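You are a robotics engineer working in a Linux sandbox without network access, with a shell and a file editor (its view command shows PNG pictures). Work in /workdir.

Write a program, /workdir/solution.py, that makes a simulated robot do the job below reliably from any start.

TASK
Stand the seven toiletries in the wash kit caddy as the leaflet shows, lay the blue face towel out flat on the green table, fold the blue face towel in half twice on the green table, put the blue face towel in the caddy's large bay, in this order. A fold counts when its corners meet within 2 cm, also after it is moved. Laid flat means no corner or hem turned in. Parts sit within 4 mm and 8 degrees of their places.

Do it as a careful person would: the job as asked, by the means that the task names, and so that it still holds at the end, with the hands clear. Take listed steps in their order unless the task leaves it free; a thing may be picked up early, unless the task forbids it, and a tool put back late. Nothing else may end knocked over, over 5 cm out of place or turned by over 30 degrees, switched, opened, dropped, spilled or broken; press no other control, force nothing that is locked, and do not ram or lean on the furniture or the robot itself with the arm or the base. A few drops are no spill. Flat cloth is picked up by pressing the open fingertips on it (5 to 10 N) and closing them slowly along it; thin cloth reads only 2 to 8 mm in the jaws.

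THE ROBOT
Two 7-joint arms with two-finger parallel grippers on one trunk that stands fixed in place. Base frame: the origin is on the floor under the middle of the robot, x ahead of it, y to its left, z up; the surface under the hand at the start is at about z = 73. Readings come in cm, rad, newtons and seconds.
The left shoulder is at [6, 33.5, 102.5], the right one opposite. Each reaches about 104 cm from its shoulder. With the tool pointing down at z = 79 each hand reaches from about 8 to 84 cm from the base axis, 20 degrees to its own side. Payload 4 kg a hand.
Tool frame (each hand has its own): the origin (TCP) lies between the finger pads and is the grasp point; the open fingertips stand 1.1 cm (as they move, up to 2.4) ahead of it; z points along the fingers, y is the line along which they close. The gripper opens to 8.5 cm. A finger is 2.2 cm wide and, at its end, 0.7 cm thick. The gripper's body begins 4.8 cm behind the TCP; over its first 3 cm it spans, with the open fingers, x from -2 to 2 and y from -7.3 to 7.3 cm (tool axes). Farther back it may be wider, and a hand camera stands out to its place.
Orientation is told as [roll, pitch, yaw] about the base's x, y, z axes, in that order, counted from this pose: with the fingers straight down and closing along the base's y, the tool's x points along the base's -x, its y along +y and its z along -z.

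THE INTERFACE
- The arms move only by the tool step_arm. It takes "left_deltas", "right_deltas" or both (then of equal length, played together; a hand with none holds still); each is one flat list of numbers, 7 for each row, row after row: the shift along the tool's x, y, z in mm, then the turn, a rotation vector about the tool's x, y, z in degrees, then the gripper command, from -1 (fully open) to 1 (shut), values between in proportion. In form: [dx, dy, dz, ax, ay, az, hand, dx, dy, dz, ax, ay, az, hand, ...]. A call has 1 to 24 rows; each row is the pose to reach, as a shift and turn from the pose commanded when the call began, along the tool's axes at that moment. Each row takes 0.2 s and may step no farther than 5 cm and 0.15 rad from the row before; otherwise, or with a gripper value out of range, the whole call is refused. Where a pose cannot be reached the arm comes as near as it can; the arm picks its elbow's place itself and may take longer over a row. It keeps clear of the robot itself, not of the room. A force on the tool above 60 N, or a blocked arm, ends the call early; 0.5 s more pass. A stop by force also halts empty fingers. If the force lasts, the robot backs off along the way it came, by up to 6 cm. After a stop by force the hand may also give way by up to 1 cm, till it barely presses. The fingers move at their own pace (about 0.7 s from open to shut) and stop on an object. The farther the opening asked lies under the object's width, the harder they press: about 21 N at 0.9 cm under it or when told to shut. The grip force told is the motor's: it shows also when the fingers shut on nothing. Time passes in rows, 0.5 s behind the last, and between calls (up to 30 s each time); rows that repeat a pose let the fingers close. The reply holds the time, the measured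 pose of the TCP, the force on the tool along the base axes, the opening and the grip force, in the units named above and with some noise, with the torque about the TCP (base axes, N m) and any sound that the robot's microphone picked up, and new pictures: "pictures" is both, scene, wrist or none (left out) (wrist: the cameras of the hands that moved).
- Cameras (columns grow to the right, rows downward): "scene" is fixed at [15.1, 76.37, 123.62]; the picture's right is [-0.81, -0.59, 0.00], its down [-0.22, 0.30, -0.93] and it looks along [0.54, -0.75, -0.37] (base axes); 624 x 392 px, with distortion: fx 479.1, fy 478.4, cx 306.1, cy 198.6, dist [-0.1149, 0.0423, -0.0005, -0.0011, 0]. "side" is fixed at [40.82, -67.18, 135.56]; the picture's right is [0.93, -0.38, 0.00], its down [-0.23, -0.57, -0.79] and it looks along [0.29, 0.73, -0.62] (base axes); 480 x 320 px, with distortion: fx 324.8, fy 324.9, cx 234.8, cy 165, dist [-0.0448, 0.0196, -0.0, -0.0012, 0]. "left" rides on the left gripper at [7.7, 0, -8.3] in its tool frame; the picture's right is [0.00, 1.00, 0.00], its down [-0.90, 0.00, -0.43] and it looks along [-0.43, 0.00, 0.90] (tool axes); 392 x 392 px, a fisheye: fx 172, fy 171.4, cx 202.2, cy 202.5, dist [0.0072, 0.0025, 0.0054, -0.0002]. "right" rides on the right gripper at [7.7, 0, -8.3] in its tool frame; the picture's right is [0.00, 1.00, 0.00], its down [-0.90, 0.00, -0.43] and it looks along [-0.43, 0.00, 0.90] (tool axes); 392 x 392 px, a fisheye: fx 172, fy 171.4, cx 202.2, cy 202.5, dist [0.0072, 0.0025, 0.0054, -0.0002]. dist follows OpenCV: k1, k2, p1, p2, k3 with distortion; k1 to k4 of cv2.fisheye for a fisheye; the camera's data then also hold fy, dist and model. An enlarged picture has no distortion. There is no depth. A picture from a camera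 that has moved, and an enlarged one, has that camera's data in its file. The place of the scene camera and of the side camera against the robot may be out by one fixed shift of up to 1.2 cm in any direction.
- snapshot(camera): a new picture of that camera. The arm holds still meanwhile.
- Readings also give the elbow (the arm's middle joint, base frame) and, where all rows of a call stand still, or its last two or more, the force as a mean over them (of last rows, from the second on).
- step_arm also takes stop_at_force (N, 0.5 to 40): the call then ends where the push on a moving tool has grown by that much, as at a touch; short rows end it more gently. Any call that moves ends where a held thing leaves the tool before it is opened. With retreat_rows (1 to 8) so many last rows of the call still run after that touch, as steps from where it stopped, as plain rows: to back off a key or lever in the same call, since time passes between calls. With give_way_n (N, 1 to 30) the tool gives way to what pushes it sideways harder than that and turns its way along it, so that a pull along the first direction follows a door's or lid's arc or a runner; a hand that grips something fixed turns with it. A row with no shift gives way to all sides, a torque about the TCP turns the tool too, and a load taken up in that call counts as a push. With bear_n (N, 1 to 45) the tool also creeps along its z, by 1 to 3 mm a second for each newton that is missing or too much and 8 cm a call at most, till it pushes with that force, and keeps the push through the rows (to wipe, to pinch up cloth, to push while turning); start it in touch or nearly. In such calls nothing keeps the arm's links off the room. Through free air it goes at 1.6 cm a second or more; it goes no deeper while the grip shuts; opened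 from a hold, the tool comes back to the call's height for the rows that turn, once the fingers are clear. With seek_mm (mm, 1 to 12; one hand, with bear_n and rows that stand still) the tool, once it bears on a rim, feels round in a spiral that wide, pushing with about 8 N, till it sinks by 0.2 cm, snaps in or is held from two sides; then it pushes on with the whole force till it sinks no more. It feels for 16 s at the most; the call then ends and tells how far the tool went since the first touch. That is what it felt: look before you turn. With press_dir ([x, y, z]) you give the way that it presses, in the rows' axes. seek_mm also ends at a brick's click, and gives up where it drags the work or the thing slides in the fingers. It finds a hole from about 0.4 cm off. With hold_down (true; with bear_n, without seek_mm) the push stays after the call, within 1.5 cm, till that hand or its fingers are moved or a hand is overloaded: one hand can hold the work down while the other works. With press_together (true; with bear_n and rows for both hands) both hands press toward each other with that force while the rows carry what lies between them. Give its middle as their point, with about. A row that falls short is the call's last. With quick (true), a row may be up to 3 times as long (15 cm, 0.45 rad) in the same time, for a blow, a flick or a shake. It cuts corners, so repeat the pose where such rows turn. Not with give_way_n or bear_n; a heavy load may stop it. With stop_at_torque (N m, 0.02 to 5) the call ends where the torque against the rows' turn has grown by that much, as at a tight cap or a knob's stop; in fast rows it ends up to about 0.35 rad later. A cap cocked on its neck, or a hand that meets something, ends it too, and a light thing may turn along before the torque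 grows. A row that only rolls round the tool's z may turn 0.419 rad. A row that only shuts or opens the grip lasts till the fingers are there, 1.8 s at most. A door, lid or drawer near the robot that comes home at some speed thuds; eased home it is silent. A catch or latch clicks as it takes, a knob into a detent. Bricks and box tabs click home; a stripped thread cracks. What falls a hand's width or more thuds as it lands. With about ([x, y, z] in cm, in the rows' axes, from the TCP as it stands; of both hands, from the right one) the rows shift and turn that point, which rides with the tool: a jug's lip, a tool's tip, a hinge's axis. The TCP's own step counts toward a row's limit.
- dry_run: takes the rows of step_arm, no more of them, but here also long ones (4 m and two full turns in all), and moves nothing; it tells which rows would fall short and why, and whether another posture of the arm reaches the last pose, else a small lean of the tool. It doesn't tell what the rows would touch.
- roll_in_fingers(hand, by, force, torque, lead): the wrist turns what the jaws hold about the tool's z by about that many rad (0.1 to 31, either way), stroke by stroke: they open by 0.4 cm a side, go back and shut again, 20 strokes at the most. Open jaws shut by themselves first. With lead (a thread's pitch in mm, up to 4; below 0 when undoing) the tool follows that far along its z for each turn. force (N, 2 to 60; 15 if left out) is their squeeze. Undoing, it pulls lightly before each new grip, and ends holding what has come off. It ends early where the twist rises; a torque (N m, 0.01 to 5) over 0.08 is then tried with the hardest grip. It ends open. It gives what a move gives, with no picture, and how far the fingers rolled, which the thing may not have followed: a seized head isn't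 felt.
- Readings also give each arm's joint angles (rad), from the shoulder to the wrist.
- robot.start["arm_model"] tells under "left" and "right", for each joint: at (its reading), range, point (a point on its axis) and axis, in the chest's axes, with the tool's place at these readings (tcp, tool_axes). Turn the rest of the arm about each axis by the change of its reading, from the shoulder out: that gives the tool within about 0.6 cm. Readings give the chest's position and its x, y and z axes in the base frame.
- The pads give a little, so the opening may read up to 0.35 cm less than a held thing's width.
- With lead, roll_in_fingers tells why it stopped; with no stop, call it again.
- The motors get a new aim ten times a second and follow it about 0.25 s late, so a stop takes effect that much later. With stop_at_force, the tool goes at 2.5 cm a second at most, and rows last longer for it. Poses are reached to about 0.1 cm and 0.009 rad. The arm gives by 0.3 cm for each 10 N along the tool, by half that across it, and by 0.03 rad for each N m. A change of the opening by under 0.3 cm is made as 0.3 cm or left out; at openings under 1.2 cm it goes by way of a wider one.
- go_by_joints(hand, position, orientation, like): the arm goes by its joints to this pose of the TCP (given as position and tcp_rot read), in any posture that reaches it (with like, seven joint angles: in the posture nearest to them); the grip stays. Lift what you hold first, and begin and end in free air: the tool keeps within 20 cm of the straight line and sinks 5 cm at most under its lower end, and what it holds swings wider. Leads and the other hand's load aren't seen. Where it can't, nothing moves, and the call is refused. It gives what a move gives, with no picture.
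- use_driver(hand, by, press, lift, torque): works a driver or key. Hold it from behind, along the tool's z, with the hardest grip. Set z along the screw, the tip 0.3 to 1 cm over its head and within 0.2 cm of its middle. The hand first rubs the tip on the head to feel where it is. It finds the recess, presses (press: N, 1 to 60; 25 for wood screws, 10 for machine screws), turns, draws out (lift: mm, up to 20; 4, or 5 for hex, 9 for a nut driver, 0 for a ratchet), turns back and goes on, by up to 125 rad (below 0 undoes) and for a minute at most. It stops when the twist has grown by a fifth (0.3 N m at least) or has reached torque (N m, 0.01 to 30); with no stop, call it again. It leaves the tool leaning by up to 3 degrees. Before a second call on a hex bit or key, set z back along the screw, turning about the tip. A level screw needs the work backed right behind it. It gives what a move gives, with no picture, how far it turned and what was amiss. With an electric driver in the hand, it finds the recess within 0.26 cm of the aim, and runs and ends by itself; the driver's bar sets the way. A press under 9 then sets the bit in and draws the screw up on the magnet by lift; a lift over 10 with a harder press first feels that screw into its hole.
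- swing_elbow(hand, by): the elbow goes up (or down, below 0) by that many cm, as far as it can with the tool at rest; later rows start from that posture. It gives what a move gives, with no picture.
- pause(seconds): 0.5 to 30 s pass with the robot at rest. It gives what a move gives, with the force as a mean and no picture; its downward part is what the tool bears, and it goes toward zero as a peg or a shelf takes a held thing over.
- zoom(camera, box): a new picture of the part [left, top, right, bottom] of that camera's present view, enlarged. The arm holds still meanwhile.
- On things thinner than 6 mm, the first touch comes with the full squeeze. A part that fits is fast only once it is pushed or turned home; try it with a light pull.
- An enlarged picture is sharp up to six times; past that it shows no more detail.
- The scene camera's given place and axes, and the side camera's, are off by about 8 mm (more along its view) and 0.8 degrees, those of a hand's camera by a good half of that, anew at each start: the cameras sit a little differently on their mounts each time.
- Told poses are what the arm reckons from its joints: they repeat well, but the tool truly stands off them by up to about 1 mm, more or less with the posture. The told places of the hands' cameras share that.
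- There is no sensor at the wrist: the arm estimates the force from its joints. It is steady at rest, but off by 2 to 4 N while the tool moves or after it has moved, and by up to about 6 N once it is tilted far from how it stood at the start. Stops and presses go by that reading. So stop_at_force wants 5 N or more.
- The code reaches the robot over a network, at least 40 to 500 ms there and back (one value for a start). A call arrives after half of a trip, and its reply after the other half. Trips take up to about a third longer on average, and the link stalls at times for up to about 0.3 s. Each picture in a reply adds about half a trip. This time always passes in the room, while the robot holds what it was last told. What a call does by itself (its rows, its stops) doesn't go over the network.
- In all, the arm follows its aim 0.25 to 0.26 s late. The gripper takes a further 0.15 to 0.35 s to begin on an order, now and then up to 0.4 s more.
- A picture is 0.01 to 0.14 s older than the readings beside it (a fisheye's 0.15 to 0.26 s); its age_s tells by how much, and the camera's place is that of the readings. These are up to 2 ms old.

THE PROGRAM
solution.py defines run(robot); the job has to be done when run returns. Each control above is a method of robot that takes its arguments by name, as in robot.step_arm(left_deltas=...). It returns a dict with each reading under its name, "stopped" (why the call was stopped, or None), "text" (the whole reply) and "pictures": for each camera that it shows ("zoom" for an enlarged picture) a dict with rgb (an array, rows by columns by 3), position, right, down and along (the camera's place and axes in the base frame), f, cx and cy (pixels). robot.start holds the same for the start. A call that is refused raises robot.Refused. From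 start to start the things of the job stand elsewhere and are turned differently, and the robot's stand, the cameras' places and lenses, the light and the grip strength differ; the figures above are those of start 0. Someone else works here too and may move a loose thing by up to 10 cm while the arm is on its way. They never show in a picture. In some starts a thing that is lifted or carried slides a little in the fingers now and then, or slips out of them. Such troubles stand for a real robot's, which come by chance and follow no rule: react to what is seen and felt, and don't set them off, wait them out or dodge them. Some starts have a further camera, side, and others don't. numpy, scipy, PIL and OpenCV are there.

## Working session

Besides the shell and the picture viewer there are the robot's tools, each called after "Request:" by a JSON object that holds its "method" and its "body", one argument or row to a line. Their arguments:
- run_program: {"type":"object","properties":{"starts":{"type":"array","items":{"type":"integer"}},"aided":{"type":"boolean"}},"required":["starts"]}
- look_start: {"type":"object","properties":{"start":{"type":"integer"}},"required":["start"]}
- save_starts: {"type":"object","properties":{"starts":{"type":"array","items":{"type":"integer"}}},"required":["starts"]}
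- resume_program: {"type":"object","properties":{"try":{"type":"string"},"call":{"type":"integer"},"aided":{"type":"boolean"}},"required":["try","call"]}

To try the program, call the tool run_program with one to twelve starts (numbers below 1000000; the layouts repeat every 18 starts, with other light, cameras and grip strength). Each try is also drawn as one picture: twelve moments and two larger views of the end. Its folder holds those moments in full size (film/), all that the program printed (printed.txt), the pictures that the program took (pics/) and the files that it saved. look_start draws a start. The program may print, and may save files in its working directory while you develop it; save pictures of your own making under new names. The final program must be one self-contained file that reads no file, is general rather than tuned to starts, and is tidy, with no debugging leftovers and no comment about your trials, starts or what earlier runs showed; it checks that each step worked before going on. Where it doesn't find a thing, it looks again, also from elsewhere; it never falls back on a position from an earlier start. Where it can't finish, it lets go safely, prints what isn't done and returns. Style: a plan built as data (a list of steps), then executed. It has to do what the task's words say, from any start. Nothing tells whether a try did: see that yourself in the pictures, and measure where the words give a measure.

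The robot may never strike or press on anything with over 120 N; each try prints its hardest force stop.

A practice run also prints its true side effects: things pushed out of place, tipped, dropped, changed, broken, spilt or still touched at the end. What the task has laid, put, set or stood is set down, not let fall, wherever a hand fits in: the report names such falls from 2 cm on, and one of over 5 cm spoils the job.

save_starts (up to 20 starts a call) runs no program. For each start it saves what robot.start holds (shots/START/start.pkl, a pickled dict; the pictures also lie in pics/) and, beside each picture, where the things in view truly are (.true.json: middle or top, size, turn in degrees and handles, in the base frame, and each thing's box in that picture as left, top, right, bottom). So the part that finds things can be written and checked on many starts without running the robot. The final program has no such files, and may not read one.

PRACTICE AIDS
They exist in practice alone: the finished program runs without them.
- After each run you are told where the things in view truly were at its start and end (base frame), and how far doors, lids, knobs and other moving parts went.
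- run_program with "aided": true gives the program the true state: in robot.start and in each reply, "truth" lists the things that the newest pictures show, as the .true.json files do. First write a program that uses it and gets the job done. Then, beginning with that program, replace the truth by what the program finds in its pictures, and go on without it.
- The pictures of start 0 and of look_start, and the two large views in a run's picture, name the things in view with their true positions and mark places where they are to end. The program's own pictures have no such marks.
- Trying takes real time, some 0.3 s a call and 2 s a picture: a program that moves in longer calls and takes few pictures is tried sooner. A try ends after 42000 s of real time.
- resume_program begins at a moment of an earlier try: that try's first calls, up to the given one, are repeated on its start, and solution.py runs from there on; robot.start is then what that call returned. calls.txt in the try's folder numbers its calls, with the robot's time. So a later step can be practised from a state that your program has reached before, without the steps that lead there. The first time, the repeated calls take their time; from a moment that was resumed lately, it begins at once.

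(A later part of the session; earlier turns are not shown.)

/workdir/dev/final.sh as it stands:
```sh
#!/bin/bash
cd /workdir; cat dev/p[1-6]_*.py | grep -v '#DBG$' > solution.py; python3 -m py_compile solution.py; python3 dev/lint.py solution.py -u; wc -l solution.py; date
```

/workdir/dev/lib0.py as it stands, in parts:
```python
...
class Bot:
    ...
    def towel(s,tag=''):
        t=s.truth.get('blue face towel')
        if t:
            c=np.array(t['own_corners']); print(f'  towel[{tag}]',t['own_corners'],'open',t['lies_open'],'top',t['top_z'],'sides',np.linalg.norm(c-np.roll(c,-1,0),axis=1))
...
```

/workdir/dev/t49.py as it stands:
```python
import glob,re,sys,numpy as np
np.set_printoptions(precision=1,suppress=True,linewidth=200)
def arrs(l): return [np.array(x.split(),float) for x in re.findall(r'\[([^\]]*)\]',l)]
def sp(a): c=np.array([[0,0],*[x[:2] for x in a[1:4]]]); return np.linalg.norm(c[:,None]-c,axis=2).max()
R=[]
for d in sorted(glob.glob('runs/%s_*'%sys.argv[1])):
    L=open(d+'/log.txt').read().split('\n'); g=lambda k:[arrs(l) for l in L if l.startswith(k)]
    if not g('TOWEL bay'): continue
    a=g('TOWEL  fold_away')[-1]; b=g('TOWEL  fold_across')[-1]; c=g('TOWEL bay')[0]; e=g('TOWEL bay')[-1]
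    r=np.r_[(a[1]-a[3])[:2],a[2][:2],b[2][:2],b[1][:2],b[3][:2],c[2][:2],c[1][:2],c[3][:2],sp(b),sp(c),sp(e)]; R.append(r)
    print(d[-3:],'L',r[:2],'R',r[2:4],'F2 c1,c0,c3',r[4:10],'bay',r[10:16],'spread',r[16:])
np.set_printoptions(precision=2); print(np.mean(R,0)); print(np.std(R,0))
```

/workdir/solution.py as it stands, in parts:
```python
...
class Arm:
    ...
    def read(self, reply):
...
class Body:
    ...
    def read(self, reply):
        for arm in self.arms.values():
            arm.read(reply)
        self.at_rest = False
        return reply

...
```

```bash
cd /workdir; python3 dev/t49.py 029; cat dev/p5_*.py
```

```text
345 L [ 0.2 -0.6] R [-0.5 -0.1] F2 c1,c0,c3 [-0.5 -0.1  0.  -0.6 -0.1  0.2] bay [-0.8 -0.3 -0.1 -0.4  0.3  0.8] spread [0.8 1.6 1.4]
354 L [ 0.3 -0.6] R [ 0.  -0.4] F2 c1,c0,c3 [ 0.  -0.4  0.4 -1.3  0.3 -0.2] bay [-0.1 -0.6  0.2 -1.3  0.6  0. ] spread [1.4 1.4 1.4]
365 L [ 0.2 -0.2] R [-0.2 -0.7] F2 c1,c0,c3 [ 0.  -0.7  0.1 -1.4 -0.1 -0.1] bay [-0.2 -0.8 -0.2 -1.2 -0.1  0.3] spread [1.4 1.5 1.5]
366 L [ 0.2 -0.6] R [-0.2  0.2] F2 c1,c0,c3 [-0.2  0.1  0.7 -0.9  0.6 -0.2] bay [-0.4 -0.4  0.8 -0.7  0.9  0.4] spread [1.3 1.5 1.5]
367 L [-0.1  0.2] R [ 0.3 -1. ] F2 c1,c0,c3 [ 0.1 -0.9  0.3 -1.7  0.3 -0.2] bay [ 0.1 -0.4  0.5 -0.8  1.1  0.9] spread [1.7 1.8 1.8]
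369 L [-0.3  0.1] R [ 0.7 -0.7] F2 c1,c0,c3 [ 0.8 -0.6  0.7 -1.1  0.9  0.4] bay [ 1.1 -0.7  1.1 -0.7  1.9  1.1] spread [1.5 2.2 1.8]
371 L [ 0.5 -0.7] R [-0.2 -0.7] F2 c1,c0,c3 [-0.1 -0.6  0.  -1.5 -0.3 -0.5] bay [-0.1 -0.8  0.1 -1.1  0.1  0.1] spread [1.5 1.2 1.2]
373 L [ 0.2 -0.5] R [-0.1  0. ] F2 c1,c0,c3 [ 0.1 -0.1  0.1 -0.6  0.   0.6] bay [-0.1 -0.6  0.1 -0.3  0.2  1. ] spread [1.2 1.6 1.1]
[ 0.15 -0.36 -0.02 -0.43  0.03 -0.41  0.29 -1.14  0.2   0.   -0.06 -0.57  0.31 -0.81  0.62  0.57  1.36  1.6   1.47]
[0.23 0.33 0.35 0.39 0.35 0.33 0.27 0.38 0.38 0.34 0.51 0.18 0.42 0.34 0.61 0.4  0.25 0.28 0.23]


# ---------------------------------------------------------------- seeing the towel

TOWEL = 28.5
LAYER = 0.5


def largest(mask):
    """The largest patch of a mask, with its holes filled."""
    labels, count = ndimage.label(mask)
    if count == 0:
        return mask
    return ndimage.binary_fill_holes(labels == np.argmax(np.bincount(labels[mask])))


def blue_in(job, hand, view, chart, z):
    """Where on a chart a view shows the towel's blue, with its stripes bridged; and where it shows anything."""
    blue, seen = chart.paint(view, z, job.palettes[hand].match(view, "towel"))
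    blue = (chart.blurred(blue, 0.1) > 0.5) & seen & ~view.hides(job.others(), chart.at(z))
    return largest(chart.grown(chart.grown(blue, 0.8), -0.8)), seen


def cloth_in(job, hand, view, chart, z):
    """The same with its white hem: all that lies next to the blue and is not green."""
    blue, seen = blue_in(job, hand, view, chart, z)
    around = chart.grown(blue, 5.0) & ~chart.grown(blue, 1.5) & seen
    if not around.any():
        return blue, seen
    colours = chart.blurred(chart.paint(view, z)[0], 0.07)
    colours = colours * TABLE_GREEN / np.median(colours[around], 0)
    hem = (colours @ [0.35, -1.0, 0.65] > -0.028 * colours.sum(2)) & chart.grown(blue, 1.1)
    return largest(chart.grown(chart.grown(hem | blue, -0.15), 0.15)), seen


class Shape:
    """The towel's outline from above. Its corners: near left, near right, far right, far left."""

    def __init__(self, chart, mask):
        self.chart, self.mask, self.confirmed = chart, mask, False
        self.area = mask.sum() * chart.cell ** 2
        if self.area < 60:
            raise Trouble("the towel was not found")
        self.middle = chart.xy[mask].mean(0)
        cells = max(cv2.findContours(np.uint8(mask), cv2.RETR_EXTERNAL, cv2.CHAIN_APPROX_NONE)[0], key=len)[:, 0]
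        points = ndimage.gaussian_filter1d(chart.xy[cells[:, 1], cells[:, 0]], 1.0, axis=0, mode="wrap")
        way = np.r_[0, np.cumsum(np.linalg.norm(np.diff(points, axis=0), axis=1))]
        self.points = np.column_stack([np.interp(np.arange(0, way[-1], 0.1), way, values) for values in points.T])
        angle = wrapped(np.radians(cv2.minAreaRect(np.float32(self.points))[2]), np.pi / 2)
        outward = heading(angle + np.pi * np.array([0.75, -0.75, -0.25, 0.25])).T
        self.corners = self.points[(self.points @ outward.T).argmax(0)] + 0.15 * outward
        self.sides = np.linalg.norm(self.corners - np.roll(self.corners, -1, 0), axis=1)
        self.left = unit(self.corners[3] - self.corners[2])
        self.far = -left_of(self.left)

    def is_rectangle(self, depth, width, within):
        """Whether it is a full rectangle of about this size."""
        diagonals = np.linalg.norm(self.corners[:2] - self.corners[2:], axis=1)
        misses = np.r_[self.sides - [width, depth, width, depth], (diagonals - np.hypot(depth, width)) / 1.3]
        log('rectangle',misses,round(self.area/(depth*width),3))  #DBG
        return np.abs(misses).max() < within and abs(self.area - depth * width) < 0.7 * within * (depth + width)

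    def outermost(self, index, points=None):
        """One corner, as far out as any layer reaches toward the two sides that meet there."""
        points = self.points if points is None else points
        ways = np.array([self.far, self.left]) * [[1 if index > 1 else -1], [1 if index in (0, 3) else -1]]
        near = points[np.linalg.norm(points - self.corners[index], axis=1) < 3.2]
        return (near @ ways.T).max(0) @ ways if len(near) else self.corners[index]

    def tips(self):
        """The outline's pointed places, each with how much it looks like a corner of the cloth."""
        def bend(steps):
            back, on = (np.roll(self.points, k, 0) - self.points for k in (steps, -steps))
            return np.pi - np.abs(wrapped(np.arctan2(*on.T) - np.arctan2(*back.T)))

        convex = self.chart.value(self.chart.blurred(self.mask, 0.5), self.points) < 0.45
        pointed = np.minimum((bend(6) + bend(11)) / 2, 1.45) * convex + 0.05 * bend(8)
        found = (pointed == ndimage.maximum_filter1d(pointed, 21, mode="wrap")) & (pointed > 0.4)
        return list(zip(np.flatnonzero(found), pointed[found]))

    def hem_ends(self, table_top, far_hem_bonus):
        """The two tips that seem most to be the ends of one hem: for each hand, a tip and the way into it."""
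        cloth, pairs = self.chart.xy[self.mask][::25], []
        for (first, first_merit), (second, second_merit) in itertools.combinations(self.tips(), 2):
            ends = sorted((first, second), key=lambda index: -self.points[index, 1])
            left, right = self.points[ends]
            length, slant = np.linalg.norm(left - right), abs(angle_of(left - right) - np.pi / 2)
            way_round = 0.1 * abs(wrapped(second - first, len(self.points)))
            nearer = ((cloth - right) @ left_of(left - right) > 0).mean()
            cramped = np.maximum(2.6 - table_top.room_at(self.points[ends]), 0).sum()
            if 16 < length < TOWEL + 2 and slant < 1.1:
                pairs.append((1.5 * (first_merit + second_merit) + 0.15 * length - 3.5 * max(slant - 0.4, 0)
                              - 0.1 * max(way_round - TOWEL - 2, 0) - 3 * max(min(nearer, 1 - nearer), 0.25)
                              - 1.5 * cramped + far_hem_bonus * nearer, ends))
        log('pairs',[(round(m,2),self.points[e].ravel()) for m,e in sorted(pairs)[::-1][:3]])  #DBG
        if not pairs:
            raise Trouble("no two corners of the towel were found")
        return {hand: (self.points[index], unit(np.take(self.points, [index - 12, index + 12], 0, mode="wrap").mean(0)
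                                                - self.points[index]))
                for hand, index in zip(HANDS, max(pairs)[1])}


def watch_from(job, hand, middle):
    """A view of the towel from a hand's own side."""
    return job.view_from([middle[0] + 2, middle[1] + 17 * SIDE[hand], TABLE + 31], np.pi * SIDE[hand],
                         block([*middle, TABLE + 1], [18, 18, 1]), hand)


def see_towel(job, middle):
    """Measures the towel's outline as what both hands' cameras agree on."""
    before = job.towel
    for _ in range(2):
        chart = Chart(middle - 24, middle + 24, 0.08)
        views = {hand: watch_from(job, hand, middle) for hand in HANDS}
        masks, seen = zip(*(cloth_in(job, hand, view, chart, TABLE + 0.3) for hand, view in views.items()))
        job.towel = Shape(chart, largest(np.any(masks, 0) & np.all(np.array(masks) | ~np.array(seen), 0)))
        towel_log(job)  #DBG
        if np.abs(job.towel.points - middle).max() < 20.0:
            break
        middle = job.towel.middle
    job.towel.confirmed = before is not None and np.abs(job.towel.corners - before.corners).max() < 0.4


def corner_below(job, hand, index):
    """Measures a corner of the outline anew, from the hand that holds cloth near it."""
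    corner = job.towel.outermost(index)
    chart = Chart(corner - 6, corner + 6, 0.06)
    view = job.body.look(hand, block([*corner, TABLE], [6, 6, 0]))
    cloth, seen = cloth_in(job, hand, view, chart, TABLE + 0.4)
    found = job.towel.outermost(index, chart.xy[cloth & seen])
    corner_log(index, found, corner)  #DBG
    return found if np.linalg.norm(found - corner) < 2.7 else corner


class TableTop:
    """The free part of the green table, and the middle of the place with most room for the spread towel."""

    def __init__(self, chart, free):
        self.chart = chart
        self.room = chart.cell * (ndimage.distance_transform_edt(free) - ndimage.distance_transform_edt(~free))
        all_round = ndimage.minimum_filter(self.room, round(TOWEL / chart.cell) | 1, mode="nearest")
        corners = block(np.zeros(3), np.full(3, TOWEL / 2))[::2, :2]
        lacks = [*(weight * (3.0 - chart.value(all_round, chart.xy + shift))
                   for weight, shift in ((1.0, (0.0, 0.0)), (1.0, (-4.0, 0.0)), (2.0, (0.0, -3.8)))),
                 *((6.2 if corner[0] < 0 else 4.2) - self.room_at(chart.xy + corner) for corner in corners),
                 0.25 * (chart.xy[..., 0] - 58), 0.25 * (chart.xy[..., 1] - 13)]
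        cost = (np.maximum(lacks, 0) ** 2).sum(0) + chart.xy @ [0.05, 0.1]
        self.work_place = next(chart.peaks(-cost, 1, 1.0))[0]

    def room_at(self, xy):
        """How far places are from the nearest thing or edge."""
        return self.chart.value(self.room, xy)


def find_towel(job):
    """Finds the towel and, the first time, the free part of the table round it."""
    job.park("left")
    x, y = job.caddy.place[:2]
    for place in ((x - 8, y + 30), (x - 4, y + 42), (x - 14, y + 14)):
        chart = Chart((22, y + 4), (98, y + 68), 0.25)
        view = job.view_from([min(place[0], 54), place[1], TABLE + 42], -1.57, block([*place, TABLE], [42, 36, 0]))
        cloth, _ = cloth_in(job, "right", view, chart, TABLE)
        if cloth.sum() * chart.cell ** 2 > 100:
            green, seen = chart.paint(view, TABLE, job.palettes["right"].match(view, "table"))
            free = (chart.blurred(green, 0.5) > 0.3) & seen | chart.grown(cloth, 2.5)
            job.table_top = job.table_top or TableTop(chart, chart.grown(chart.grown(free, 0.6), -0.6))
            log('work place',job.table_top.work_place)  #DBG
            return see_towel(job, chart.xy[cloth].mean(0))
    raise Trouble("the towel was not found")


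# ---------------------------------------------------------------- handling the towel

def towel_pose(job, hand, xy, z, yaw, lean=(0.0, 0.0)):
    """The pose that puts the shut fingertips at a place, within reach."""
    arm = job.body.arms[hand]
    leaned = arm.in_reach(tips_at(make_pose(xy, z, yaw, lean)))
    return tips_at(make_pose(xy, z, yaw, leaned[3:5]))


class Pinch:
    """A grip on the towel's edge: one finger comes down on the table, the other on the cloth."""

    def __init__(self, job, hand, xy, inward, yaw, opening, thickness, lean):
        self.hand, self.xy, self.inward, self.opening, self.lean = hand, xy, inward, opening, lean
        tips = make_pose(xy, TABLE, yaw, lean_toward(inward, lean))
        tips[3:5] = job.body.arms[hand].in_reach(tips_at(raised(tips, 1.5), opening), level=True)[3:5]
        tilt = np.abs(axes_of(tips)[2])
        height = 1.1 * tilt[0] + max((opening / 2 + 0.7) * tilt[1], thickness - opening / 2 * tilt[1])
        self.pose = tips_at(raised(tips, height), opening)

    def still_there(self, job):
        """Whether the towel lies under the hovering hand as it was measured."""
        chart = Chart(self.xy - 5, self.xy + 5, 0.1)
        view = job.body.look(self.hand, block([*self.xy, TABLE], [5, 5, 0]))
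        blue, seen = blue_in(job, self.hand, view, chart, TABLE + 0.4)
        expected = job.towel.chart.value(job.towel.mask, chart.xy) > 0.5
        log('hover',self.hand,(blue == expected)[seen].mean(),seen.mean())  #DBG
        return (blue == expected)[seen].mean() > 0.7

    def rolling_shut(self, pose, thickness):
        """Rows that keep one fingertip still on the cloth while the other slides up to it on the table."""
        def half_way(opening, lean):
            return opening / 2 * np.append(self.inward * np.cos(lean), np.sin(lean))

        inner, rows = tips_of(pose, self.opening)[:3] + half_way(self.opening, self.lean), []
        for opening in np.arange(self.opening - 0.35, thickness + 1.19, -0.35):
            lean = np.arcsin(thickness / (opening + 0.7))
            tips = inner - half_way(opening, lean)
            leaned = make_pose(tips, tips[2], pose[5], self.pose[3:5] + lean_toward(self.inward, lean - self.lean))
            rows.append(np.append(tips_at(leaned, opening), opening))
        return rows + 2 * rows[-1:]


def press_on(job, pinches):
    """Presses the open fingertips down."""
    body, arms = job.body, job.body.arms
    for each in pinches:
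        job.go(each.hand, raised(each.pose, 9.0), each.pose[5], each.opening)
        each.pose[5] = arms[each.hand].unwound(each.pose)[5]
    if not job.towel.confirmed and not all(each.still_there(job) for each in pinches):
        raise Trouble("the towel has moved")
    body.move({each.hand: raised(each.pose, 3.0) for each in pinches}, step=2.0)
    body.follow({each.hand: raised(each.pose, 0.2) for each in pinches}, step=0.5, stop_at_force=12)
    if max(arms[each.hand].pose[2] - each.pose[2] for each in pinches) > 2.5:
        raise Trouble("something is in the way of the fingers")
    body.follow({each.hand: arms[each.hand].pose for each in pinches}, rows=3, bear_n=7)


def take_up(job, hands):
    """Eases the shut fingers off the table; tells where their tips are."""
    arms = job.body.arms
    job.body.follow({hand: raised(arms[hand].pose, 0.9) for hand in hands}, rows=2)
    log('GRIPS',[arms[hand].opening for hand in hands])  #DBG
    holds_cloth(job, hands)
    return {hand: tips_of(arms[hand].pose)[:2] for hand in hands}


def pinch(job, pinches, shift):
    """Closes the pressed fingertips slowly along the cloth, while the hands move in by `shift`."""
    press_on(job, pinches)
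    job.body.follow({each.hand: shifted(job.body.arms[each.hand].pose, shift * each.inward) for each in pinches},
                    0.0, rows=8, bear_n=7)
    return take_up(job, [each.hand for each in pinches])


def holds_cloth(job, hands):
    if min(job.body.arms[hand].opening for hand in hands) < 0.1:
        raise Trouble("the towel is not in the fingers")


def lead(job, legs, step=2.2):
    """Moves hands that hold the towel."""
    job.body.move(legs, step=step, within=1.5)
    holds_cloth(job, legs)


def let_go(job, outward, opening, sweep=0.0):
    """Opens each hand by its outer finger, strokes the pinched end flat with the inner one, and rises."""
    body, arms = job.body, job.body.arms
    body.follow({hand: shifted(arms[hand].pose, way * (opening - arms[hand].opening) / 2)
                 for hand, way in outward.items()}, opening, rows=3)
    if sweep:
        body.follow({hand: shifted(arms[hand].pose, way * sweep) for hand, way in outward.items()}, step=0.6)
    body.move({hand: arms[hand].in_reach(raised(arms[hand].pose, 7.0)) for hand in outward}, step=1.5, within=2.0)


def arc(job, hand, start, end, yaw):
    """Poses that take the fingertips over in an arch, from one place to just short of another."""
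    shares = np.linspace(0, 1, 17)[1:-1]
    points = start + np.outer(shares, end - start) + np.outer(11.0 * np.sin(np.pi * shares) ** 0.9, UP)
    return [towel_pose(job, hand, point, point[2], yaw) for point in points]


def lay_out(job):
    """Lifts the towel by the ends of one hem and draws it out over the table, that hem first.

    A repeated pass away from the robot begins with a swing back, which throws out a hem that curls under.
    """
    towel = job.towel
    far_hem_bonus, pinches = 0.7 if towel.area < 0.8 * TOWEL ** 2 else -0.5 * job.last_way, []
    ends = towel.hem_ends(job.table_top, far_hem_bonus)
    true_ends({h: e[0] for h, e in ends.items()})  #DBG
    along = unit(ends["left"][0] - ends["right"][0])
    way = job.last_way = np.sign((towel.middle - ends["right"][0]) @ left_of(along))
    spread, swung = way < 0, way > 0 and job.tries[lay_out] > 0
    for hand, (tip, into) in ends.items():
        turn, straight = -SIDE[hand] * way, angle_of(-SIDE[hand] * along)
        hem = heading(straight + np.clip(wrapped(angle_of(into) - turn * np.pi / 4 - straight), -0.45, 0.45))
        side, yaw = turn * left_of(hem), angle_of(-SIDE[hand] * hem) - np.pi / 2 + np.pi * SIDE[hand]
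        if spread:
            yaw += np.pi / 2 * SIDE[hand]
            pinches.append(Pinch(job, hand, tip + 1.8 * hem + 1.2 * side, side, yaw, 4.2, LAYER, 0.05))
        else:
            depth = 1.6 + 0.3 * (job.tries[lay_out] % 3)
            pinches.append(Pinch(job, hand, tip + depth * (hem + side), hem, yaw, 5.0, LAYER, 0.1))
    held = pinch(job, pinches, 1.7 if spread else 1.0)
    x, y = job.table_top.work_place

    def both(ahead, z, span):
        return {hand: towel_pose(job, hand, (x + way * ahead, y + SIDE[hand] * span / 2), TABLE + z,
                                 np.pi * SIDE[hand] * (1.5 if spread else 1.0),
                                 lean_toward(heading(0.0), 0.0 if spread else 0.15 * way)) for hand in HANDS}

    lead(job, {hand: raised(job.body.arms[hand].pose, 8.0) for hand in HANDS})
    first, last = (-3.0, 29) if swung else (-14.6, 31), 10.0 if spread else 11.4
    lead(job, both(first[0] + 1.6, 31, max(np.linalg.norm(held["left"] - held["right"]), 19.0)), step=1.6)
    taut = job.body.follow(both(*first, TOWEL - (3.5 if spread else 5.5)), step=0.5, stop_at_force=14)
    job.body.rest(1.0)
    span = job.left.pose[1] - job.right.pose[1] - (0.6 if taut else 0.0)
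    log('span',span,taut)  #DBG
    down = [(-12.6, 28), (-5.6, 21), (3.4, 11)] if swung else [(-14.6, 28), (-7.6, 21)]
    legs = [both(ahead, z, span) for ahead, z in (*down, (6.4, 7), (last - 1.5, 2), (last, 0.8))]
    lead(job, {hand: [poses[hand] for poses in legs] for hand in HANDS}, step=4.97 if swung else 2.2)
    if spread:
        let_go(job, dict.fromkeys(HANDS, way * heading(0.0)), 2.2, 2.0)
    else:
        for hand in sorted(HANDS, key=lambda hand: -job.body.arms[hand].opening):
            let_go(job, {hand: heading(SIDE[hand] * np.pi / 2)}, 3.5, 3.0)
    see_towel(job, job.table_top.work_place)


def is_flat(job):
    """Whether the towel shows its full square, clear of the caddy; drawn out only once, it has to beyond doubt."""
    return (job.towel.is_rectangle(28.6, 28.9, 1.25 if job.tries[lay_out] else 0.75)
            and not job.caddy.covers(job.towel.points, 3.0).any())


def is_halved(job):
    return job.towel.is_rectangle(14.6, 29.0, 1.9)


def is_quartered(job):
    return job.towel.is_rectangle(14.7, 14.1, 2.2)


def fold_away(job):
    """Both hands lay the near corners on the far ones, a little to the right, where the second fold evens it out."""
    towel = job.towel
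    along = unit(towel.corners[0] - towel.corners[1])
    inward = -left_of(along)
    yaws = {hand: angle_of(inward) + 1.5 * np.pi * SIDE[hand] for hand in HANDS}
    held = pinch(job, [Pinch(job, hand, corner + 1.2 * inward - 1.8 * SIDE[hand] * along, inward,
                             yaws[hand], 4.2, LAYER, 0.05) for hand, corner in zip(HANDS, towel.corners)], 1.7)
    span = np.linalg.norm(held["left"] - held["right"])

    def ends(far_left, far_right):
        left = unit(far_left - far_right)
        middle = (far_left + far_right) / 2 + 2.85 * left_of(left) - 0.35 * left
        return {hand: np.append(middle + SIDE[hand] * (span / 2 * left + 0.1 * left_of(left)), TABLE + 1.3)
                for hand in HANDS}

    lead(job, {hand: arc(job, hand, np.append(held[hand], TABLE + 0.4), end - np.append(towel.far, 0), yaws[hand])
               for hand, end in ends(towel.corners[3], towel.corners[2]).items()}, step=4.5)
    lead(job, {hand: towel_pose(job, hand, end, end[2], yaws[hand])
               for hand, end in ends(corner_below(job, "left", 3), corner_below(job, "right", 2)).items()}, step=0.8)
    towel_log(job,'hang')  #DBG
    let_go(job, dict.fromkeys(HANDS, towel.far), 2.5, 2.0)
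    see_towel(job, towel.middle + 5 * towel.far)


def fold_across(job):
    """The left hand lays the left end of the folded towel on its right end."""
    towel = job.towel
    yaw, back = angle_of(towel.far) + np.pi, 6.5
    down_left, down_right = (unit(towel.corners[near] - towel.corners[far]) for near, far in ((0, 3), (1, 2)))
    job.rise("right", TABLE + 20)
    job.go("right", shifted(job.right.pose, [-6.0, -20.0]))
    held = pinch(job, [Pinch(job, "left", towel.outermost(3) + back * down_left - 1.7 * towel.left, -towel.left,
                             yaw, 4.6, 2.2 * LAYER, 0.17)], 1.6)["left"]
    offset = (back - 0.4) * down_right + 4.0 * towel.left
    lead(job, {"left": arc(job, "left", np.append(held, TABLE + 0.5),
                           np.append(towel.outermost(2) + offset + towel.left, TABLE + 2.5), yaw)}, step=4.5)
    lead(job, {"left": towel_pose(job, "left", corner_below(job, "left", 2) + offset, TABLE + 2.5, yaw)}, step=0.8)
    towel_log(job,'hang')  #DBG
    let_go(job, {"left": -towel.left}, 2.8, 3.5)
    see_towel(job, towel.middle - 7 * towel.left)


def put_in_bay(job):
    """The right hand takes all layers by their open edge and lays the towel in the large bay, its fold first."""
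    towel, caddy, arm = job.towel, job.caddy, job.right
    if any(caddy.in_bay(hull).any() for hull in job.others()):
        raise Trouble("the large bay is not free")
    job.park("left")
    refind_caddy(job)
    towel.confirmed = False
    back, opening = 5.0, 6.0
    edge = towel.outermost(2) + back * unit(towel.corners[1] - towel.corners[2])
    grip = Pinch(job, "right", edge + (opening / 2 - 0.5) * towel.left, towel.left, angle_of(towel.far) - np.pi,
                 opening, 3.8 * LAYER, 1.5 / (opening + 0.7))
    if room_for([grip.pose], gripper_parts(opening)[:1], [caddy.hull()]) < 0.2:
        raise Trouble("the towel lies too near the caddy")
    press_on(job, [grip])
    job.body.play({"right": grip.rolling_shut(arm.pose, 3 * LAYER)}, bear_n=7)
    job.body.follow({"right": shifted(arm.pose, 0.3 * towel.left)}, 0.0, rows=4)
    held = take_up(job, ["right"])["right"]
    if not 1.1 < arm.opening < 1.9:
        raise Trouble("the fingers do not hold just the towel's four layers")
    lead(job, {"right": [towel_pose(job, "right", held + aside * towel.left, TABLE + z, arm.pose[5],
                                    lean_toward(towel.left, lean))
                         for aside, z, lean in ((1, 5, 0.4), (3, 9, 0.3), (3, 15.5, 0.2))]}, step=1.8)
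    towel_log(job,'hang')  #DBG
    ahead, left = BAY_MIDDLE[0] + 7.4 - back, left_of(heading(caddy.place[2]))
    end = (held - edge) @ towel.left - 7.0
    lead(job, {"right": [towel_pose(job, "right", caddy.at((ahead, aside)), FLOOR + z, caddy.place[2] - np.pi,
                                    lean_toward(left, lean))
                         for aside, z, lean in ((6.0, 15.1, 0.2), (6.0, 11, 0.2), (2.9, 8, 0.3),
                                                (end + 1.2, 4.8, 0.4), (end, 2.0, 0.4))]}, step=1.5)
    towel_log(job,'hang')  #DBG
    job.body.move({"right": towel_pose(job, "right", caddy.at((ahead, end - 1.2)), FLOOR + 2.9, arm.pose[5])}, 4.0,
                  step=0.5, rows=5)
    towel_log(job,'hang')  #DBG
    let_go(job, {"right": -left}, 4.0, 2.5)


def outline_in_bay(job):
    middle = job.caddy.at(BAY_MIDDLE)
    chart = Chart(middle[:2] - 14, middle[:2] + 14, 0.08)
    view = job.view_from(middle + 27 * UP, -np.pi, block(middle, [12, 12, 0]))
    towel_log(job,'bay')  #DBG
    return Shape(chart, blue_in(job, "right", view, chart, FLOOR + 3 * LAYER)[0])


def lies_in_bay(job, towel=None):
    """Whether the towel lies folded between the bay's walls."""
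    towel = towel or outline_in_bay(job)
    return towel.is_rectangle(13.4, 14.0, 2.4) and job.caddy.in_bay(towel.points, 0.3).all()


class Layers:
    """How the layers of the towel in the bay end at its open edge.

    `inset` is how far the top layer ends short of the outermost one, and `shear` how far short of the bottom one.
    The bottom one is hidden, but it is longer by as much as the top one is shorter.
    """

    def __init__(self, job):
        towel = self.towel = outline_in_bay(job)
        rough = towel.outermost(2)
        view = job.view_from([*(rough - 7.5 * towel.left), FLOOR + 19], -np.pi,
                             block([*(rough + 2.5 * towel.left - 3.0 * towel.far), RIM], [6.0, 5.5, 1.0]))
        chart = Chart(rough - 6, rough + 6, 0.06)
        blue, seen = blue_in(job, "right", view, chart, FLOOR + 2 * LAYER)
        self.corner = towel.outermost(2, chart.xy[blue & seen]) + 0.15 * towel.left
        self.inset = self.top_edge(view)
        top_width = (towel.outermost(3) - self.corner) @ towel.left - self.inset
        self.shear = 1.3 * (13.7 - top_width)
        self.spread = self.inset + max(-self.shear, 0.0)
        layers_log(self, top_width)  #DBG

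    def top_edge(self, view):
        """How far inside the corner the first sharp step of colour lies, coming from the towel's middle."""
        inward, back, steps = np.arange(4.2, -0.6, -0.03), np.linspace(0.9, 2.7, 30), []
        for slant in np.linspace(-0.25, 0.25, 11):
            xy = (self.corner + np.multiply.outer(inward[:, None] + slant * (back - back[0]), self.towel.left)
                  - np.multiply.outer(back, self.towel.far))
            colours = np.log(view.sample(view.project(np.insert(xy, 2, FLOOR + 5 * LAYER, axis=2))).mean(1) + 10)
            sharp, soft = (ndimage.gaussian_filter1d(colours, width, axis=0, order=1) for width in (1.5, 6.0))
            steps.append(np.linalg.norm(sharp - soft, axis=1))
        steps = np.max(steps, axis=0)
        return inward[(steps > 0.023) & (steps == ndimage.maximum_filter1d(steps, 9))].max(initial=0.0)


def even_up(job):
    """Strokes the upper layers along with the fingertips where the carrying has shifted them."""
    body, arm, layers = job.body, job.right, Layers(job)
    excess = layers.shear - 0.3 + max(layers.inset - 1.5, 0.0)
    if abs(excess) < 0.45:
        return
    left, far = layers.towel.left, layers.towel.far
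    way = -np.clip(1.6 * excess, -2.0, 2.0) * left
    above = towel_pose(job, "right", layers.corner + 5.0 * left - 4.0 * far - way / 2, FLOOR + 3.7, -np.pi)
    job.go("right", raised(above, 6.0), -np.pi, 0.0)
    body.move({"right": arm.unwound(above)}, step=2.0)
    body.follow({"right": raised(arm.pose, -2.0)}, step=0.3, stop_at_force=6)
    body.follow({"right": arm.pose}, rows=2, bear_n=5)
    body.follow({"right": shifted(arm.pose, way)}, step=0.3, bear_n=5)
    log('LAYERS stroke', way, round(tips_of(arm.pose)[2]-FLOOR,2))  #DBG
    body.move({"right": arm.in_reach(raised(arm.pose, 7.0))}, step=1.0, within=2.0)
    body.grip(["right"], 4.0)


def corners_meet(job):
    layers = Layers(job)
    return lies_in_bay(job, layers.towel) and layers.spread < 1.9
```

```bash
cd /workdir; cat dev/t49.py; for r in 027 029; do python3 dev/t49.py $r | tail -2; done; cat dev/m022.py; cat dev/m025.py | head -20; cat dev/p6_*.py
```

```text
import glob,re,sys,numpy as np
np.set_printoptions(precision=1,suppress=True,linewidth=200)
def arrs(l): return [np.array(x.split(),float) for x in re.findall(r'\[([^\]]*)\]',l)]
def sp(a): c=np.array([[0,0],*[x[:2] for x in a[1:4]]]); return np.linalg.norm(c[:,None]-c,axis=2).max()
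R=[]
for d in sorted(glob.glob('runs/%s_*'%sys.argv[1])):
    L=open(d+'/log.txt').read().split('\n'); g=lambda k:[arrs(l) for l in L if l.startswith(k)]
    if not g('TOWEL bay'): continue
    a=g('TOWEL  fold_away')[-1]; b=g('TOWEL  fold_across')[-1]; c=g('TOWEL bay')[0]; e=g('TOWEL bay')[-1]
    r=np.r_[(a[1]-a[3])[:2],a[2][:2],b[2][:2],b[1][:2],b[3][:2],c[2][:2],c[1][:2],c[3][:2],sp(b),sp(c),sp(e)]; R.append(r)
    print(d[-3:],'L',r[:2],'R',r[2:4],'F2 c1,c0,c3',r[4:10],'bay',r[10:16],'spread',r[16:])
np.set_printoptions(precision=2); print(np.mean(R,0)); print(np.std(R,0))
[ 0.42 -0.56 -0.07 -0.35  0.06 -0.38  0.16 -0.78 -0.16  0.2  -0.03 -0.72  0.35 -0.72  0.33  0.43  1.15  1.48  1.47]
[0.25 0.24 0.27 0.18 0.24 0.18 0.18 0.35 0.41 0.38 0.32 0.26 0.28 0.5  0.34 0.47 0.22 0.21 0.16]
[ 0.15 -0.36 -0.02 -0.43  0.03 -0.41  0.29 -1.14  0.2   0.   -0.06 -0.57  0.31 -0.81  0.62  0.57  1.36  1.6   1.47]
[0.23 0.33 0.35 0.39 0.35 0.33 0.27 0.38 0.38 0.34 0.51 0.18 0.42 0.34 0.61 0.4  0.25 0.28 0.23]
import numpy as np, itertools
S=np.array([(-6.9,6.6),(-6.9,2.1),(-6.9,-2.4),(-6.9,-6.8),(-12.1,5.6),(-12.1,-0.6),(-12.1,-6.0)])
D={
300:((70.7,-20.6,-95),[(64.5,-13.5),(64.0,-17.8),(63.7,-22.4),(63.2,-26.7),(59.2,-14.0),(58.6,-20.2),(58.1,-25.5)],(85,-95,85),[[81.4,-29.0,73.7],[81.0,-28.2,73.7],[81.4,-27.2,73.7],[81.5,-28.4,75.3]]),
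301:((58.3,-17,-90),[(51.4,-10.4),(51.3,-14.9),(51.4,-19.4),(51.4,-23.9),(46.1,-11.4),(46.2,-17.7),(46.1,-23.0)],(-90,-90,90),[[68.9,-24.7,74.8],[68.6,-24.9,74.0],[68.7,-24.1,73.7],[68.1,-23.4,76.0]]),
302:((62.3,-31.4,-84),[(54.8,-25.7),(55.3,-30.1),(55.7,-34.6),(56.2,-38.8),(49.6,-27.1),(50.3,-33.3),(50.9,-38.7)],(96,-84,-84),[[73.8,-38.4,74.5],[73.3,-38.2,74.0],[73.6,-37.4,73.7],[73.5,-37.2,75.7]]),
303:((63.6,-19.8,-90),[(56.7,-13.2),(56.7,-17.7),(56.7,-22.2),(56.8,-26.8),(51.4,-14.2),(51.4,-20.5),(51.6,-25.8)],(-90,90,90),[[74.5,-27.8,74.5],[74.4,-27.1,74.1],[74.3,-26.5,73.7],[74.3,-26.5,75.9]]),
304:((63.7,-26,-89),[(56.7,-19.4),(56.8,-24.0),(56.8,-28.4),(56.8,-32.8),(51.5,-20.5),(51.7,-26.8),(51.6,-32.2)],(91,90,91),[[74.0,-34.8,74.0],[73.6,-33.9,73.8],[74.0,-32.9,73.7],[74.0,-33.7,75.8]]),
305:((63.8,-21.5,-90),[(56.9,-15.0),(57.0,-19.5),(56.9,-24.0),(57.0,-28.3),(51.6,-16.1),(51.7,-22.3),(51.8,-27.6)],(-89,-90,-89),[[74.7,-29.3,74.8],[74.4,-29.1,74.2],[74.1,-29.3,73.7],[74.2,-28.5,75.8]]),
306:((68.3,-17,-90),[(61.4,-10.4),(61.4,-14.8),(61.4,-19.4),(61.4,-23.8),(56.2,-11.5),(56.2,-17.6),(56.2,-22.9)],(-90,-90,-90),[[80.1,-23.8,74.7],[79.9,-23.7,74.0],[79.8,-22.9,73.7],[80.1,-22.7,75.9]]),
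307:((58.5,-25,-88),[(51.4,-18.6),(51.5,-23.1),(51.7,-27.6),(51.9,-32.0),(46.2,-19.8),(46.5,-26.0),(46.6,-31.4)],(92,92,-88),[[69.5,-32.5,74.5],[69.1,-31.9,74.1],[69.3,-31.2,73.7],[69.1,-31.2,75.9]]),
308:((57.4,-16,-89),[(50.5,-9.4),(50.5,-14.0),(50.6,-18.5),(50.6,-22.9),(45.2,-10.6),(45.3,-16.8),(45.4,-22.2)],(91,-89,91),[[68.9,-23.8,74.6],[68.8,-23.8,74.0],[69.0,-23.0,73.7],[69.0,-22.5,76.0]]),
309:((58.5,-29.1,-93),[(51.9,-22.1),(51.6,-26.6),(51.4,-31.1),(51.2,-35.4),(46.7,-22.7),(46.3,-29.0),(45.9,-34.3)],(87,-94,87),[[68.2,-38.5,74.3],[68.2,-37.7,74.0],[68.1,-36.7,73.7],[68.5,-37.3,75.8]]),
310:((63.5,-25.8,-93),[(56.9,-18.9),(56.8,-23.3),(56.3,-27.9),(56.2,-32.3),(51.7,-19.5),(51.3,-25.8),(51.0,-31.3)],(-93,87,-93),[[73.9,-34.5,74.5],[74.0,-34.0,74.1],[74.0,-33.3,73.7],[73.7,-33.3,75.6]]),
311:((58.3,-27,-90),[(51.4,-20.4),(51.4,-24.8),(51.4,-29.5),(51.4,-33.8),(46.2,-21.4),(46.3,-27.5),(46.1,-33.0)],(-90,-90,-90),[[69.4,-34.5,74.7],[68.6,-35.1,74.0],[69.1,-34.3,73.7],[69.3,-33.9,76.0]]),
}
def report(D):
  for s,(c,p,y,k) in D.items():
    a=np.radians(c[2]+90); R=np.array([[np.cos(a),-np.sin(a)],[np.sin(a),np.cos(a)]])
    e=np.linalg.norm((np.array(p)-c[:2])@R-S,axis=1).max(); k=np.array(k)
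    H=np.linalg.norm(k[:,None,:2]-k[None,:,:2],axis=2); T=np.linalg.norm(k[:,None]-k[None],axis=2)
    print(s,f'socket {e:.2f} yaw',max(abs((v-c[2]+90)%180-90) for v in y),f'corners plan {H.max():.2f}  3D {T.max():.2f}  3D 03,12,01,32',np.round([T[0,3],T[1,2],T[0,1],T[3,2]],1),' rel c2 y: c1,c0,c3',np.round(((k[[1,0,3],:2]-k[2,:2])@R).T,1).tolist())
if __name__=='__main__': report(D)
from m022 import report
D={
342:((68.3,-17,-90),[(61.5,-10.4),(61.5,-14.9),(61.4,-19.5),(61.4,-23.8),(56.1,-11.4),(56.3,-17.6),(56.1,-23.0)],(-90,-90,-90),[[79.4,-24.7,74.6],[79.0,-24.2,74.2],[78.8,-23.8,73.7],[79.3,-23.4,75.8]]),
343:((58.5,-25,-88),[(51.4,-18.6),(51.5,-23.1),(51.6,-27.6),(51.9,-32.0),(46.3,-19.8),(46.4,-26.0),(46.5,-31.3)],(92,92,-88),[[70.2,-31.9,74.9],[69.8,-32.6,74.1],[69.9,-32.0,73.7],[69.3,-31.3,75.6]]),
344:((57.4,-16,-89),[(50.5,-9.5),(50.6,-13.9),(50.6,-18.6),(50.7,-23.0),(45.3,-10.6),(45.4,-16.7),(45.4,-22.2)],(91,-89,91),[[68.2,-23.5,74.3],[67.7,-23.3,73.8],[68.2,-22.5,73.7],[68.4,-22.2,76.0]]),
345:((58.5,-29.1,-93),[(52.0,-22.0),(51.6,-26.6),(51.4,-31.0),(51.2,-35.4),(46.7,-22.8),(46.3,-28.9),(46.0,-34.3)],(87,-94,87),[[68.9,-37.1,74.8],[67.9,-37.7,74.1],[68.2,-37.0,73.7],[68.9,-36.2,75.9]]),
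346:((63.4,-25.9,-93),[(56.8,-18.9),(56.6,-23.3),(56.3,-27.8),(56.0,-32.3),(51.7,-19.6),(51.1,-25.7),(51.0,-31.1)],(-93,87,-94),[[73.5,-34.7,74.3],[73.4,-34.0,73.8],[73.7,-33.3,73.7],[73.5,-33.7,75.9]]),
347:((58.3,-27,-90),[(51.4,-20.3),(51.4,-25.0),(51.5,-29.3),(51.4,-33.7),(46.2,-21.4),(46.1,-27.6),(46.2,-33.0)],(-90,-90,-90),[[69.2,-34.2,74.6],[67.4,-35.2,73.7],[68.6,-34.1,73.7],[68.0,-33.8,75.6]]),
348:((63.3,-32,-90),[(56.5,-25.4),(56.4,-29.9),(56.4,-34.5),(56.4,-38.8),(51.1,-26.5),(51.2,-32.6),(51.1,-38.0)],(-89,-90,-90),[[74.6,-39.9,74.8],[74.3,-39.8,74.2],[74.2,-39.7,73.7],[74.3,-39.0,75.8]]),
349:((53.3,-22,-90),[(46.4,-15.3),(46.5,-19.8),(46.4,-24.3),(46.4,-28.7),(41.2,-16.4),(41.1,-22.6),(41.1,-28.0)],(90,90,90),[[64.0,-29.9,74.8],[63.6,-30.2,74.1],[63.8,-29.5,73.7],[64.4,-28.5,75.9]]),
350:((59,-26.5,-93),[(52.4,-19.4),(52.3,-24.1),(52.0,-28.5),(51.8,-32.9),(47.1,-20.3),(46.8,-26.5),(46.6,-31.9)],(87,-93,87),[[69.8,-34.1,74.7],[69.6,-34.2,73.9],[69.7,-33.2,73.7],[69.3,-33.3,75.6]]),
351:((59,-15.4,-87),[(51.7,-9.1),(51.9,-13.7),(52.1,-18.1),(52.4,-22.6),(46.6,-10.4),(46.9,-16.6),(47.3,-22.0)],(-87,-87,93),[[70.4,-22.7,74.8],[69.9,-22.8,74.2],[70.0,-22.5,73.7],[70.1,-21.4,75.8]]),
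352:((53.5,-16.2,-91),[(46.8,-9.5),(46.7,-14.0),(46.7,-18.5),(46.5,-22.9),(41.5,-10.6),(41.3,-16.7),(41.3,-22.1)],(-90,89,-90),[[64.5,-23.5,74.9],[63.8,-24.2,74.1],[63.8,-23.4,73.7],[63.9,-22.9,75.5]]),
353:((61.2,-27.8,-91),[(54.4,-21.0),(54.4,-25.4),(54.3,-30.0),(54.2,-34.3),(49.3,-21.9),(49.2,-28.1),(49.0,-33.3)],(-91,-91,89),[[71.8,-35.8,74.7],[71.4,-35.7,74.1],[71.4,-35.1,73.7],[71.5,-35.1,75.7]]),
}
report(D)


# ---------------------------------------------------------------- the plan

def always(job):
    return True


Step = namedtuple("Step", "name action worked can_begin tries vital", defaults=(always, always, 3, True))


def make_plan(job):
    """The steps in their order. After one that is not vital has failed, the rest is still worth doing.

    The toiletries come up twice: one that was hemmed in gets its second chance once the others are stowed.
    """
    return [Step("find the caddy", find_caddy),
            Step("match the hands' cameras", match_cameras, vital=False),
            *(Step(f"stand the {thing.name} in the caddy", partial(stand_in_caddy, thing), partial(is_stowed, thing),
                   tries=4, vital=False) for thing in 2 * job.toiletries),
            Step("find the towel", find_towel),
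            Step("lay the towel out flat", lay_out, is_flat, tries=8),
            Step("fold the towel in half", fold_away, is_halved, is_flat, 4),
            Step("fold the towel in half again", fold_across, is_quartered, is_halved, 4),
            Step("put the towel in the large bay", put_in_bay, lies_in_bay, is_quartered, 4),
            Step("make the towel's corners meet in the bay", even_up, corners_meet)]


def let_go_safely(job):
    """Sets down whatever the hands hold, and lifts them clear."""
    body, arms = job.body, job.body.arms
    with suppress(Trouble):
        if job.hold is not None:
            job.hold.put_aside()
    pinching = [hand for hand in HANDS if arms[hand].asked < 1.0 and job.towel is not None]
    with suppress(Trouble):
        if pinching:
            body.follow({hand: raised(arms[hand].pose, min(0.0, RIM + 4.5 - arms[hand].pose[2])) for hand in pinching},
                        step=2.0)
            let_go(job, dict.fromkeys(pinching, np.zeros(2)), 4.0)
    for hand in HANDS:
        with suppress(Trouble):
            job.rise(hand, TABLE + 20)


def attempt(job, step):
    """Tries a step once and checks it; tells whether it worked."""
    try:
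        step.action(job)
        if step.worked(job):
            return True
        print(f"{step.name}: the check failed")
    except Trouble as trouble:
        print(f"{step.name}: {trouble}")
        let_go_safely(job)
        with suppress(Trouble):
            if job.towel is not None:
                find_towel(job)
    job.tries[step.action] += 1
    return False


def execute(job, plan):
    """Works through the plan, going back where a step's starting state is lost; returns the steps not done."""
    index, skipped = 0, {}
    while index < len(plan):
        step = plan[index]
        if job.tries[step.action] >= step.tries:
            if step.vital:
                break
            skipped[step.name] = step
            index += 1
        elif not step.can_begin(job):
            index -= 1
        elif attempt(job, step):
            skipped.pop(step.name, None)
            index += 1
    return [*skipped.values(), *plan[index:]]


def run(robot):
    job = Job(robot)
    not_done = execute(job, make_plan(job))
    let_go_safely(job)
    for step in not_done:
        print("not done:", step.name)
    if not not_done:
        print("all steps are done")
```

```bash
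cd /workdir; python3 dev/t49.py 027; python3 dev/t49.py 019 | tail -2;  python3 dev/t49.py 024 | tail -2
```

```text
355 L [ 0.7 -0.7] R [ 0.  -0.3] F2 c1,c0,c3 [ 0.  -0.3  0.1 -0.2 -0.7  0.8] bay [-0.1 -0.6  0.3  0.1 -0.1  1. ] spread [1.3 1.6 1.6]
356 L [ 0.1 -0.3] R [ 0.4 -0.2] F2 c1,c0,c3 [ 0.5 -0.2  0.5 -0.8  0.7  0.6] bay [ 0.2 -0.8  0.5 -1.1  0.6  0.4] spread [1.4 1.5 1.5]
357 L [ 0.1 -0.5] R [ 0.1 -0.4] F2 c1,c0,c3 [ 0.3 -0.4  0.4 -0.7  0.1  0.4] bay [ 0.3 -0.7  0.8 -0.4  0.9  1. ] spread [1.1 1.8 1.4]
358 L [ 0.5 -0.7] R [ 0.2 -0.3] F2 c1,c0,c3 [ 0.2 -0.2  0.2 -0.5 -0.1  0.2] bay [ 0.  -0.8  0.3 -0.6  0.3  0.3] spread [0.8 1.1 1.5]
359 L [ 0.  -0.4] R [-0.1 -0.3] F2 c1,c0,c3 [ 0.1 -0.3  0.1 -0.8  0.2  0.4] bay [-0.4 -0.6  0.  -0.4  0.5  1. ] spread [1.2 1.8 1.8]
360 L [ 0.6 -0.6] R [-0.1 -0.3] F2 c1,c0,c3 [ 0.1 -0.3  0.3 -0.8  0.   0.4] bay [ 0.3 -0.3  0.7 -0.8  0.9  0.6] spread [1.2 1.4 1.4]
361 L [ 0.5 -0.4] R [-0.1 -0.3] F2 c1,c0,c3 [ 0.1 -0.3  0.2 -0.6 -0.2  0.4] bay [ 0.2 -0.8  0.3 -1.1  0.1  0.2] spread [1.1 1.3 1.3]
362 L [ 0.3 -0.8] R [-0.4 -0.8] F2 c1,c0,c3 [-0.4 -0.8  0.1 -0.9 -0.4 -0.5] bay [-0.8 -1.4 -0.1 -1.2  0.  -0.5] spread [0.9 1.6 1.6]
363 L [ 0.6 -0.5] R [-0.3 -0.6] F2 c1,c0,c3 [-0.2 -0.7  0.1 -1.4 -0.5 -0.3] bay [-0.2 -0.8  0.1 -1.4 -0.1 -0.2] spread [1.4 1.4 1.4]
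364 L [ 0.4 -0.2] R [ 0.1 -0.3] F2 c1,c0,c3 [ 0.2 -0.3 -0.1 -1.4 -0.1  0. ] bay [ 0.  -0.5  0.2 -1.1  0.3  0.3] spread [1.4 1.4 1.4]
365 L [ 0.8 -1.1] R [-0.6 -0.1] F2 c1,c0,c3 [-0.2 -0.4 -0.1 -0.5 -0.8 -0.2] bay [ 0.2 -0.6  0.7  0.1  0.2  0.6] spread [0.8 1.2 1.2]
[ 0.42 -0.56 -0.07 -0.35  0.06 -0.38  0.16 -0.78 -0.16  0.2  -0.03 -0.72  0.35 -0.72  0.33  0.43  1.15  1.48  1.47]
[0.25 0.24 0.27 0.18 0.24 0.18 0.18 0.35 0.41 0.38 0.32 0.26 0.28 0.5  0.34 0.47 0.22 0.21 0.16]
[ 0.61 -0.92 -0.15 -0.58 -0.04 -0.58 -0.25 -1.22 -0.75 -0.47 -0.13 -0.66 -0.08 -0.48 -0.26  0.44  1.36  1.29  1.29]
[0.38 0.21 0.16 0.2  0.16 0.19 0.22 0.39 0.4  0.31 0.22 0.19 0.2  0.37 0.45 0.49 0.31 0.28 0.28]
[ 0.67 -0.82 -0.07 -0.64  0.   -0.67  0.12 -1.08 -0.5  -0.18  0.08 -0.4   0.28 -0.48  0.    0.43  1.32  1.43  1.75]
[0.34 0.17 0.23 0.19 0.21 0.16 0.27 0.23 0.56 0.38 0.25 0.57 0.43 0.65 0.64 0.66 0.31 0.38 0.78]
```

```bash
cd /workdir; python3 - <<'E'
p='dev/p5_towel.py'; s=open(p).read()
s=s.replace("offset = (back - 0.4) * down_right + 4.0 * towel.left","offset = (back - 0.15) * down_right + 4.0 * towel.left")
s=s.replace("max(layers.inset - 1.5, 0.0)","max(layers.inset - 1.7, 0.0)").replace("np.clip(1.6 * excess, -2.0, 2.0)","np.clip(1.5 * excess, -2.0, 2.0)")
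open(p,'w').write(s)
E
dev/final.sh; cp solution.py dev/final_030.py; wc solution.py; grep -n 'DBG\|log(\|truth\|open(' solution.py | head; python3 -c "import solution"
```

```text
unused local index follow
unused local corners rectangle
unused local beside __init__
undefined self in top
unused local colour standing_scores
unused local common standing_scores
unused local edge edge_merit
unused local points edge_merit
unused local deck calibrate
unused local nearest carry
unused local gain push_clear
unused local spot stand_in_bay
unused local own_yaw plan_grip
unused local way __init__
unused local arms take_up
unused local arms let_go
unused local legs lay_out
unused local inward fold_away
unused local yaws fold_away
unused local middle ends
unused local arms let_go_safely
2215 solution.py
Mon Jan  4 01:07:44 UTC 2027
  2215  13000 109253 solution.py
887:        return np.log(np.median(view.sample(view.project(np.array(points) @ thing.axes.T + thing.foot)).max(1)) + 10)
2100:            colours = np.log(view.sample(view.project(np.insert(xy, 2, FLOOR + 5 * LAYER, axis=2))).mean(1) + 10)
```

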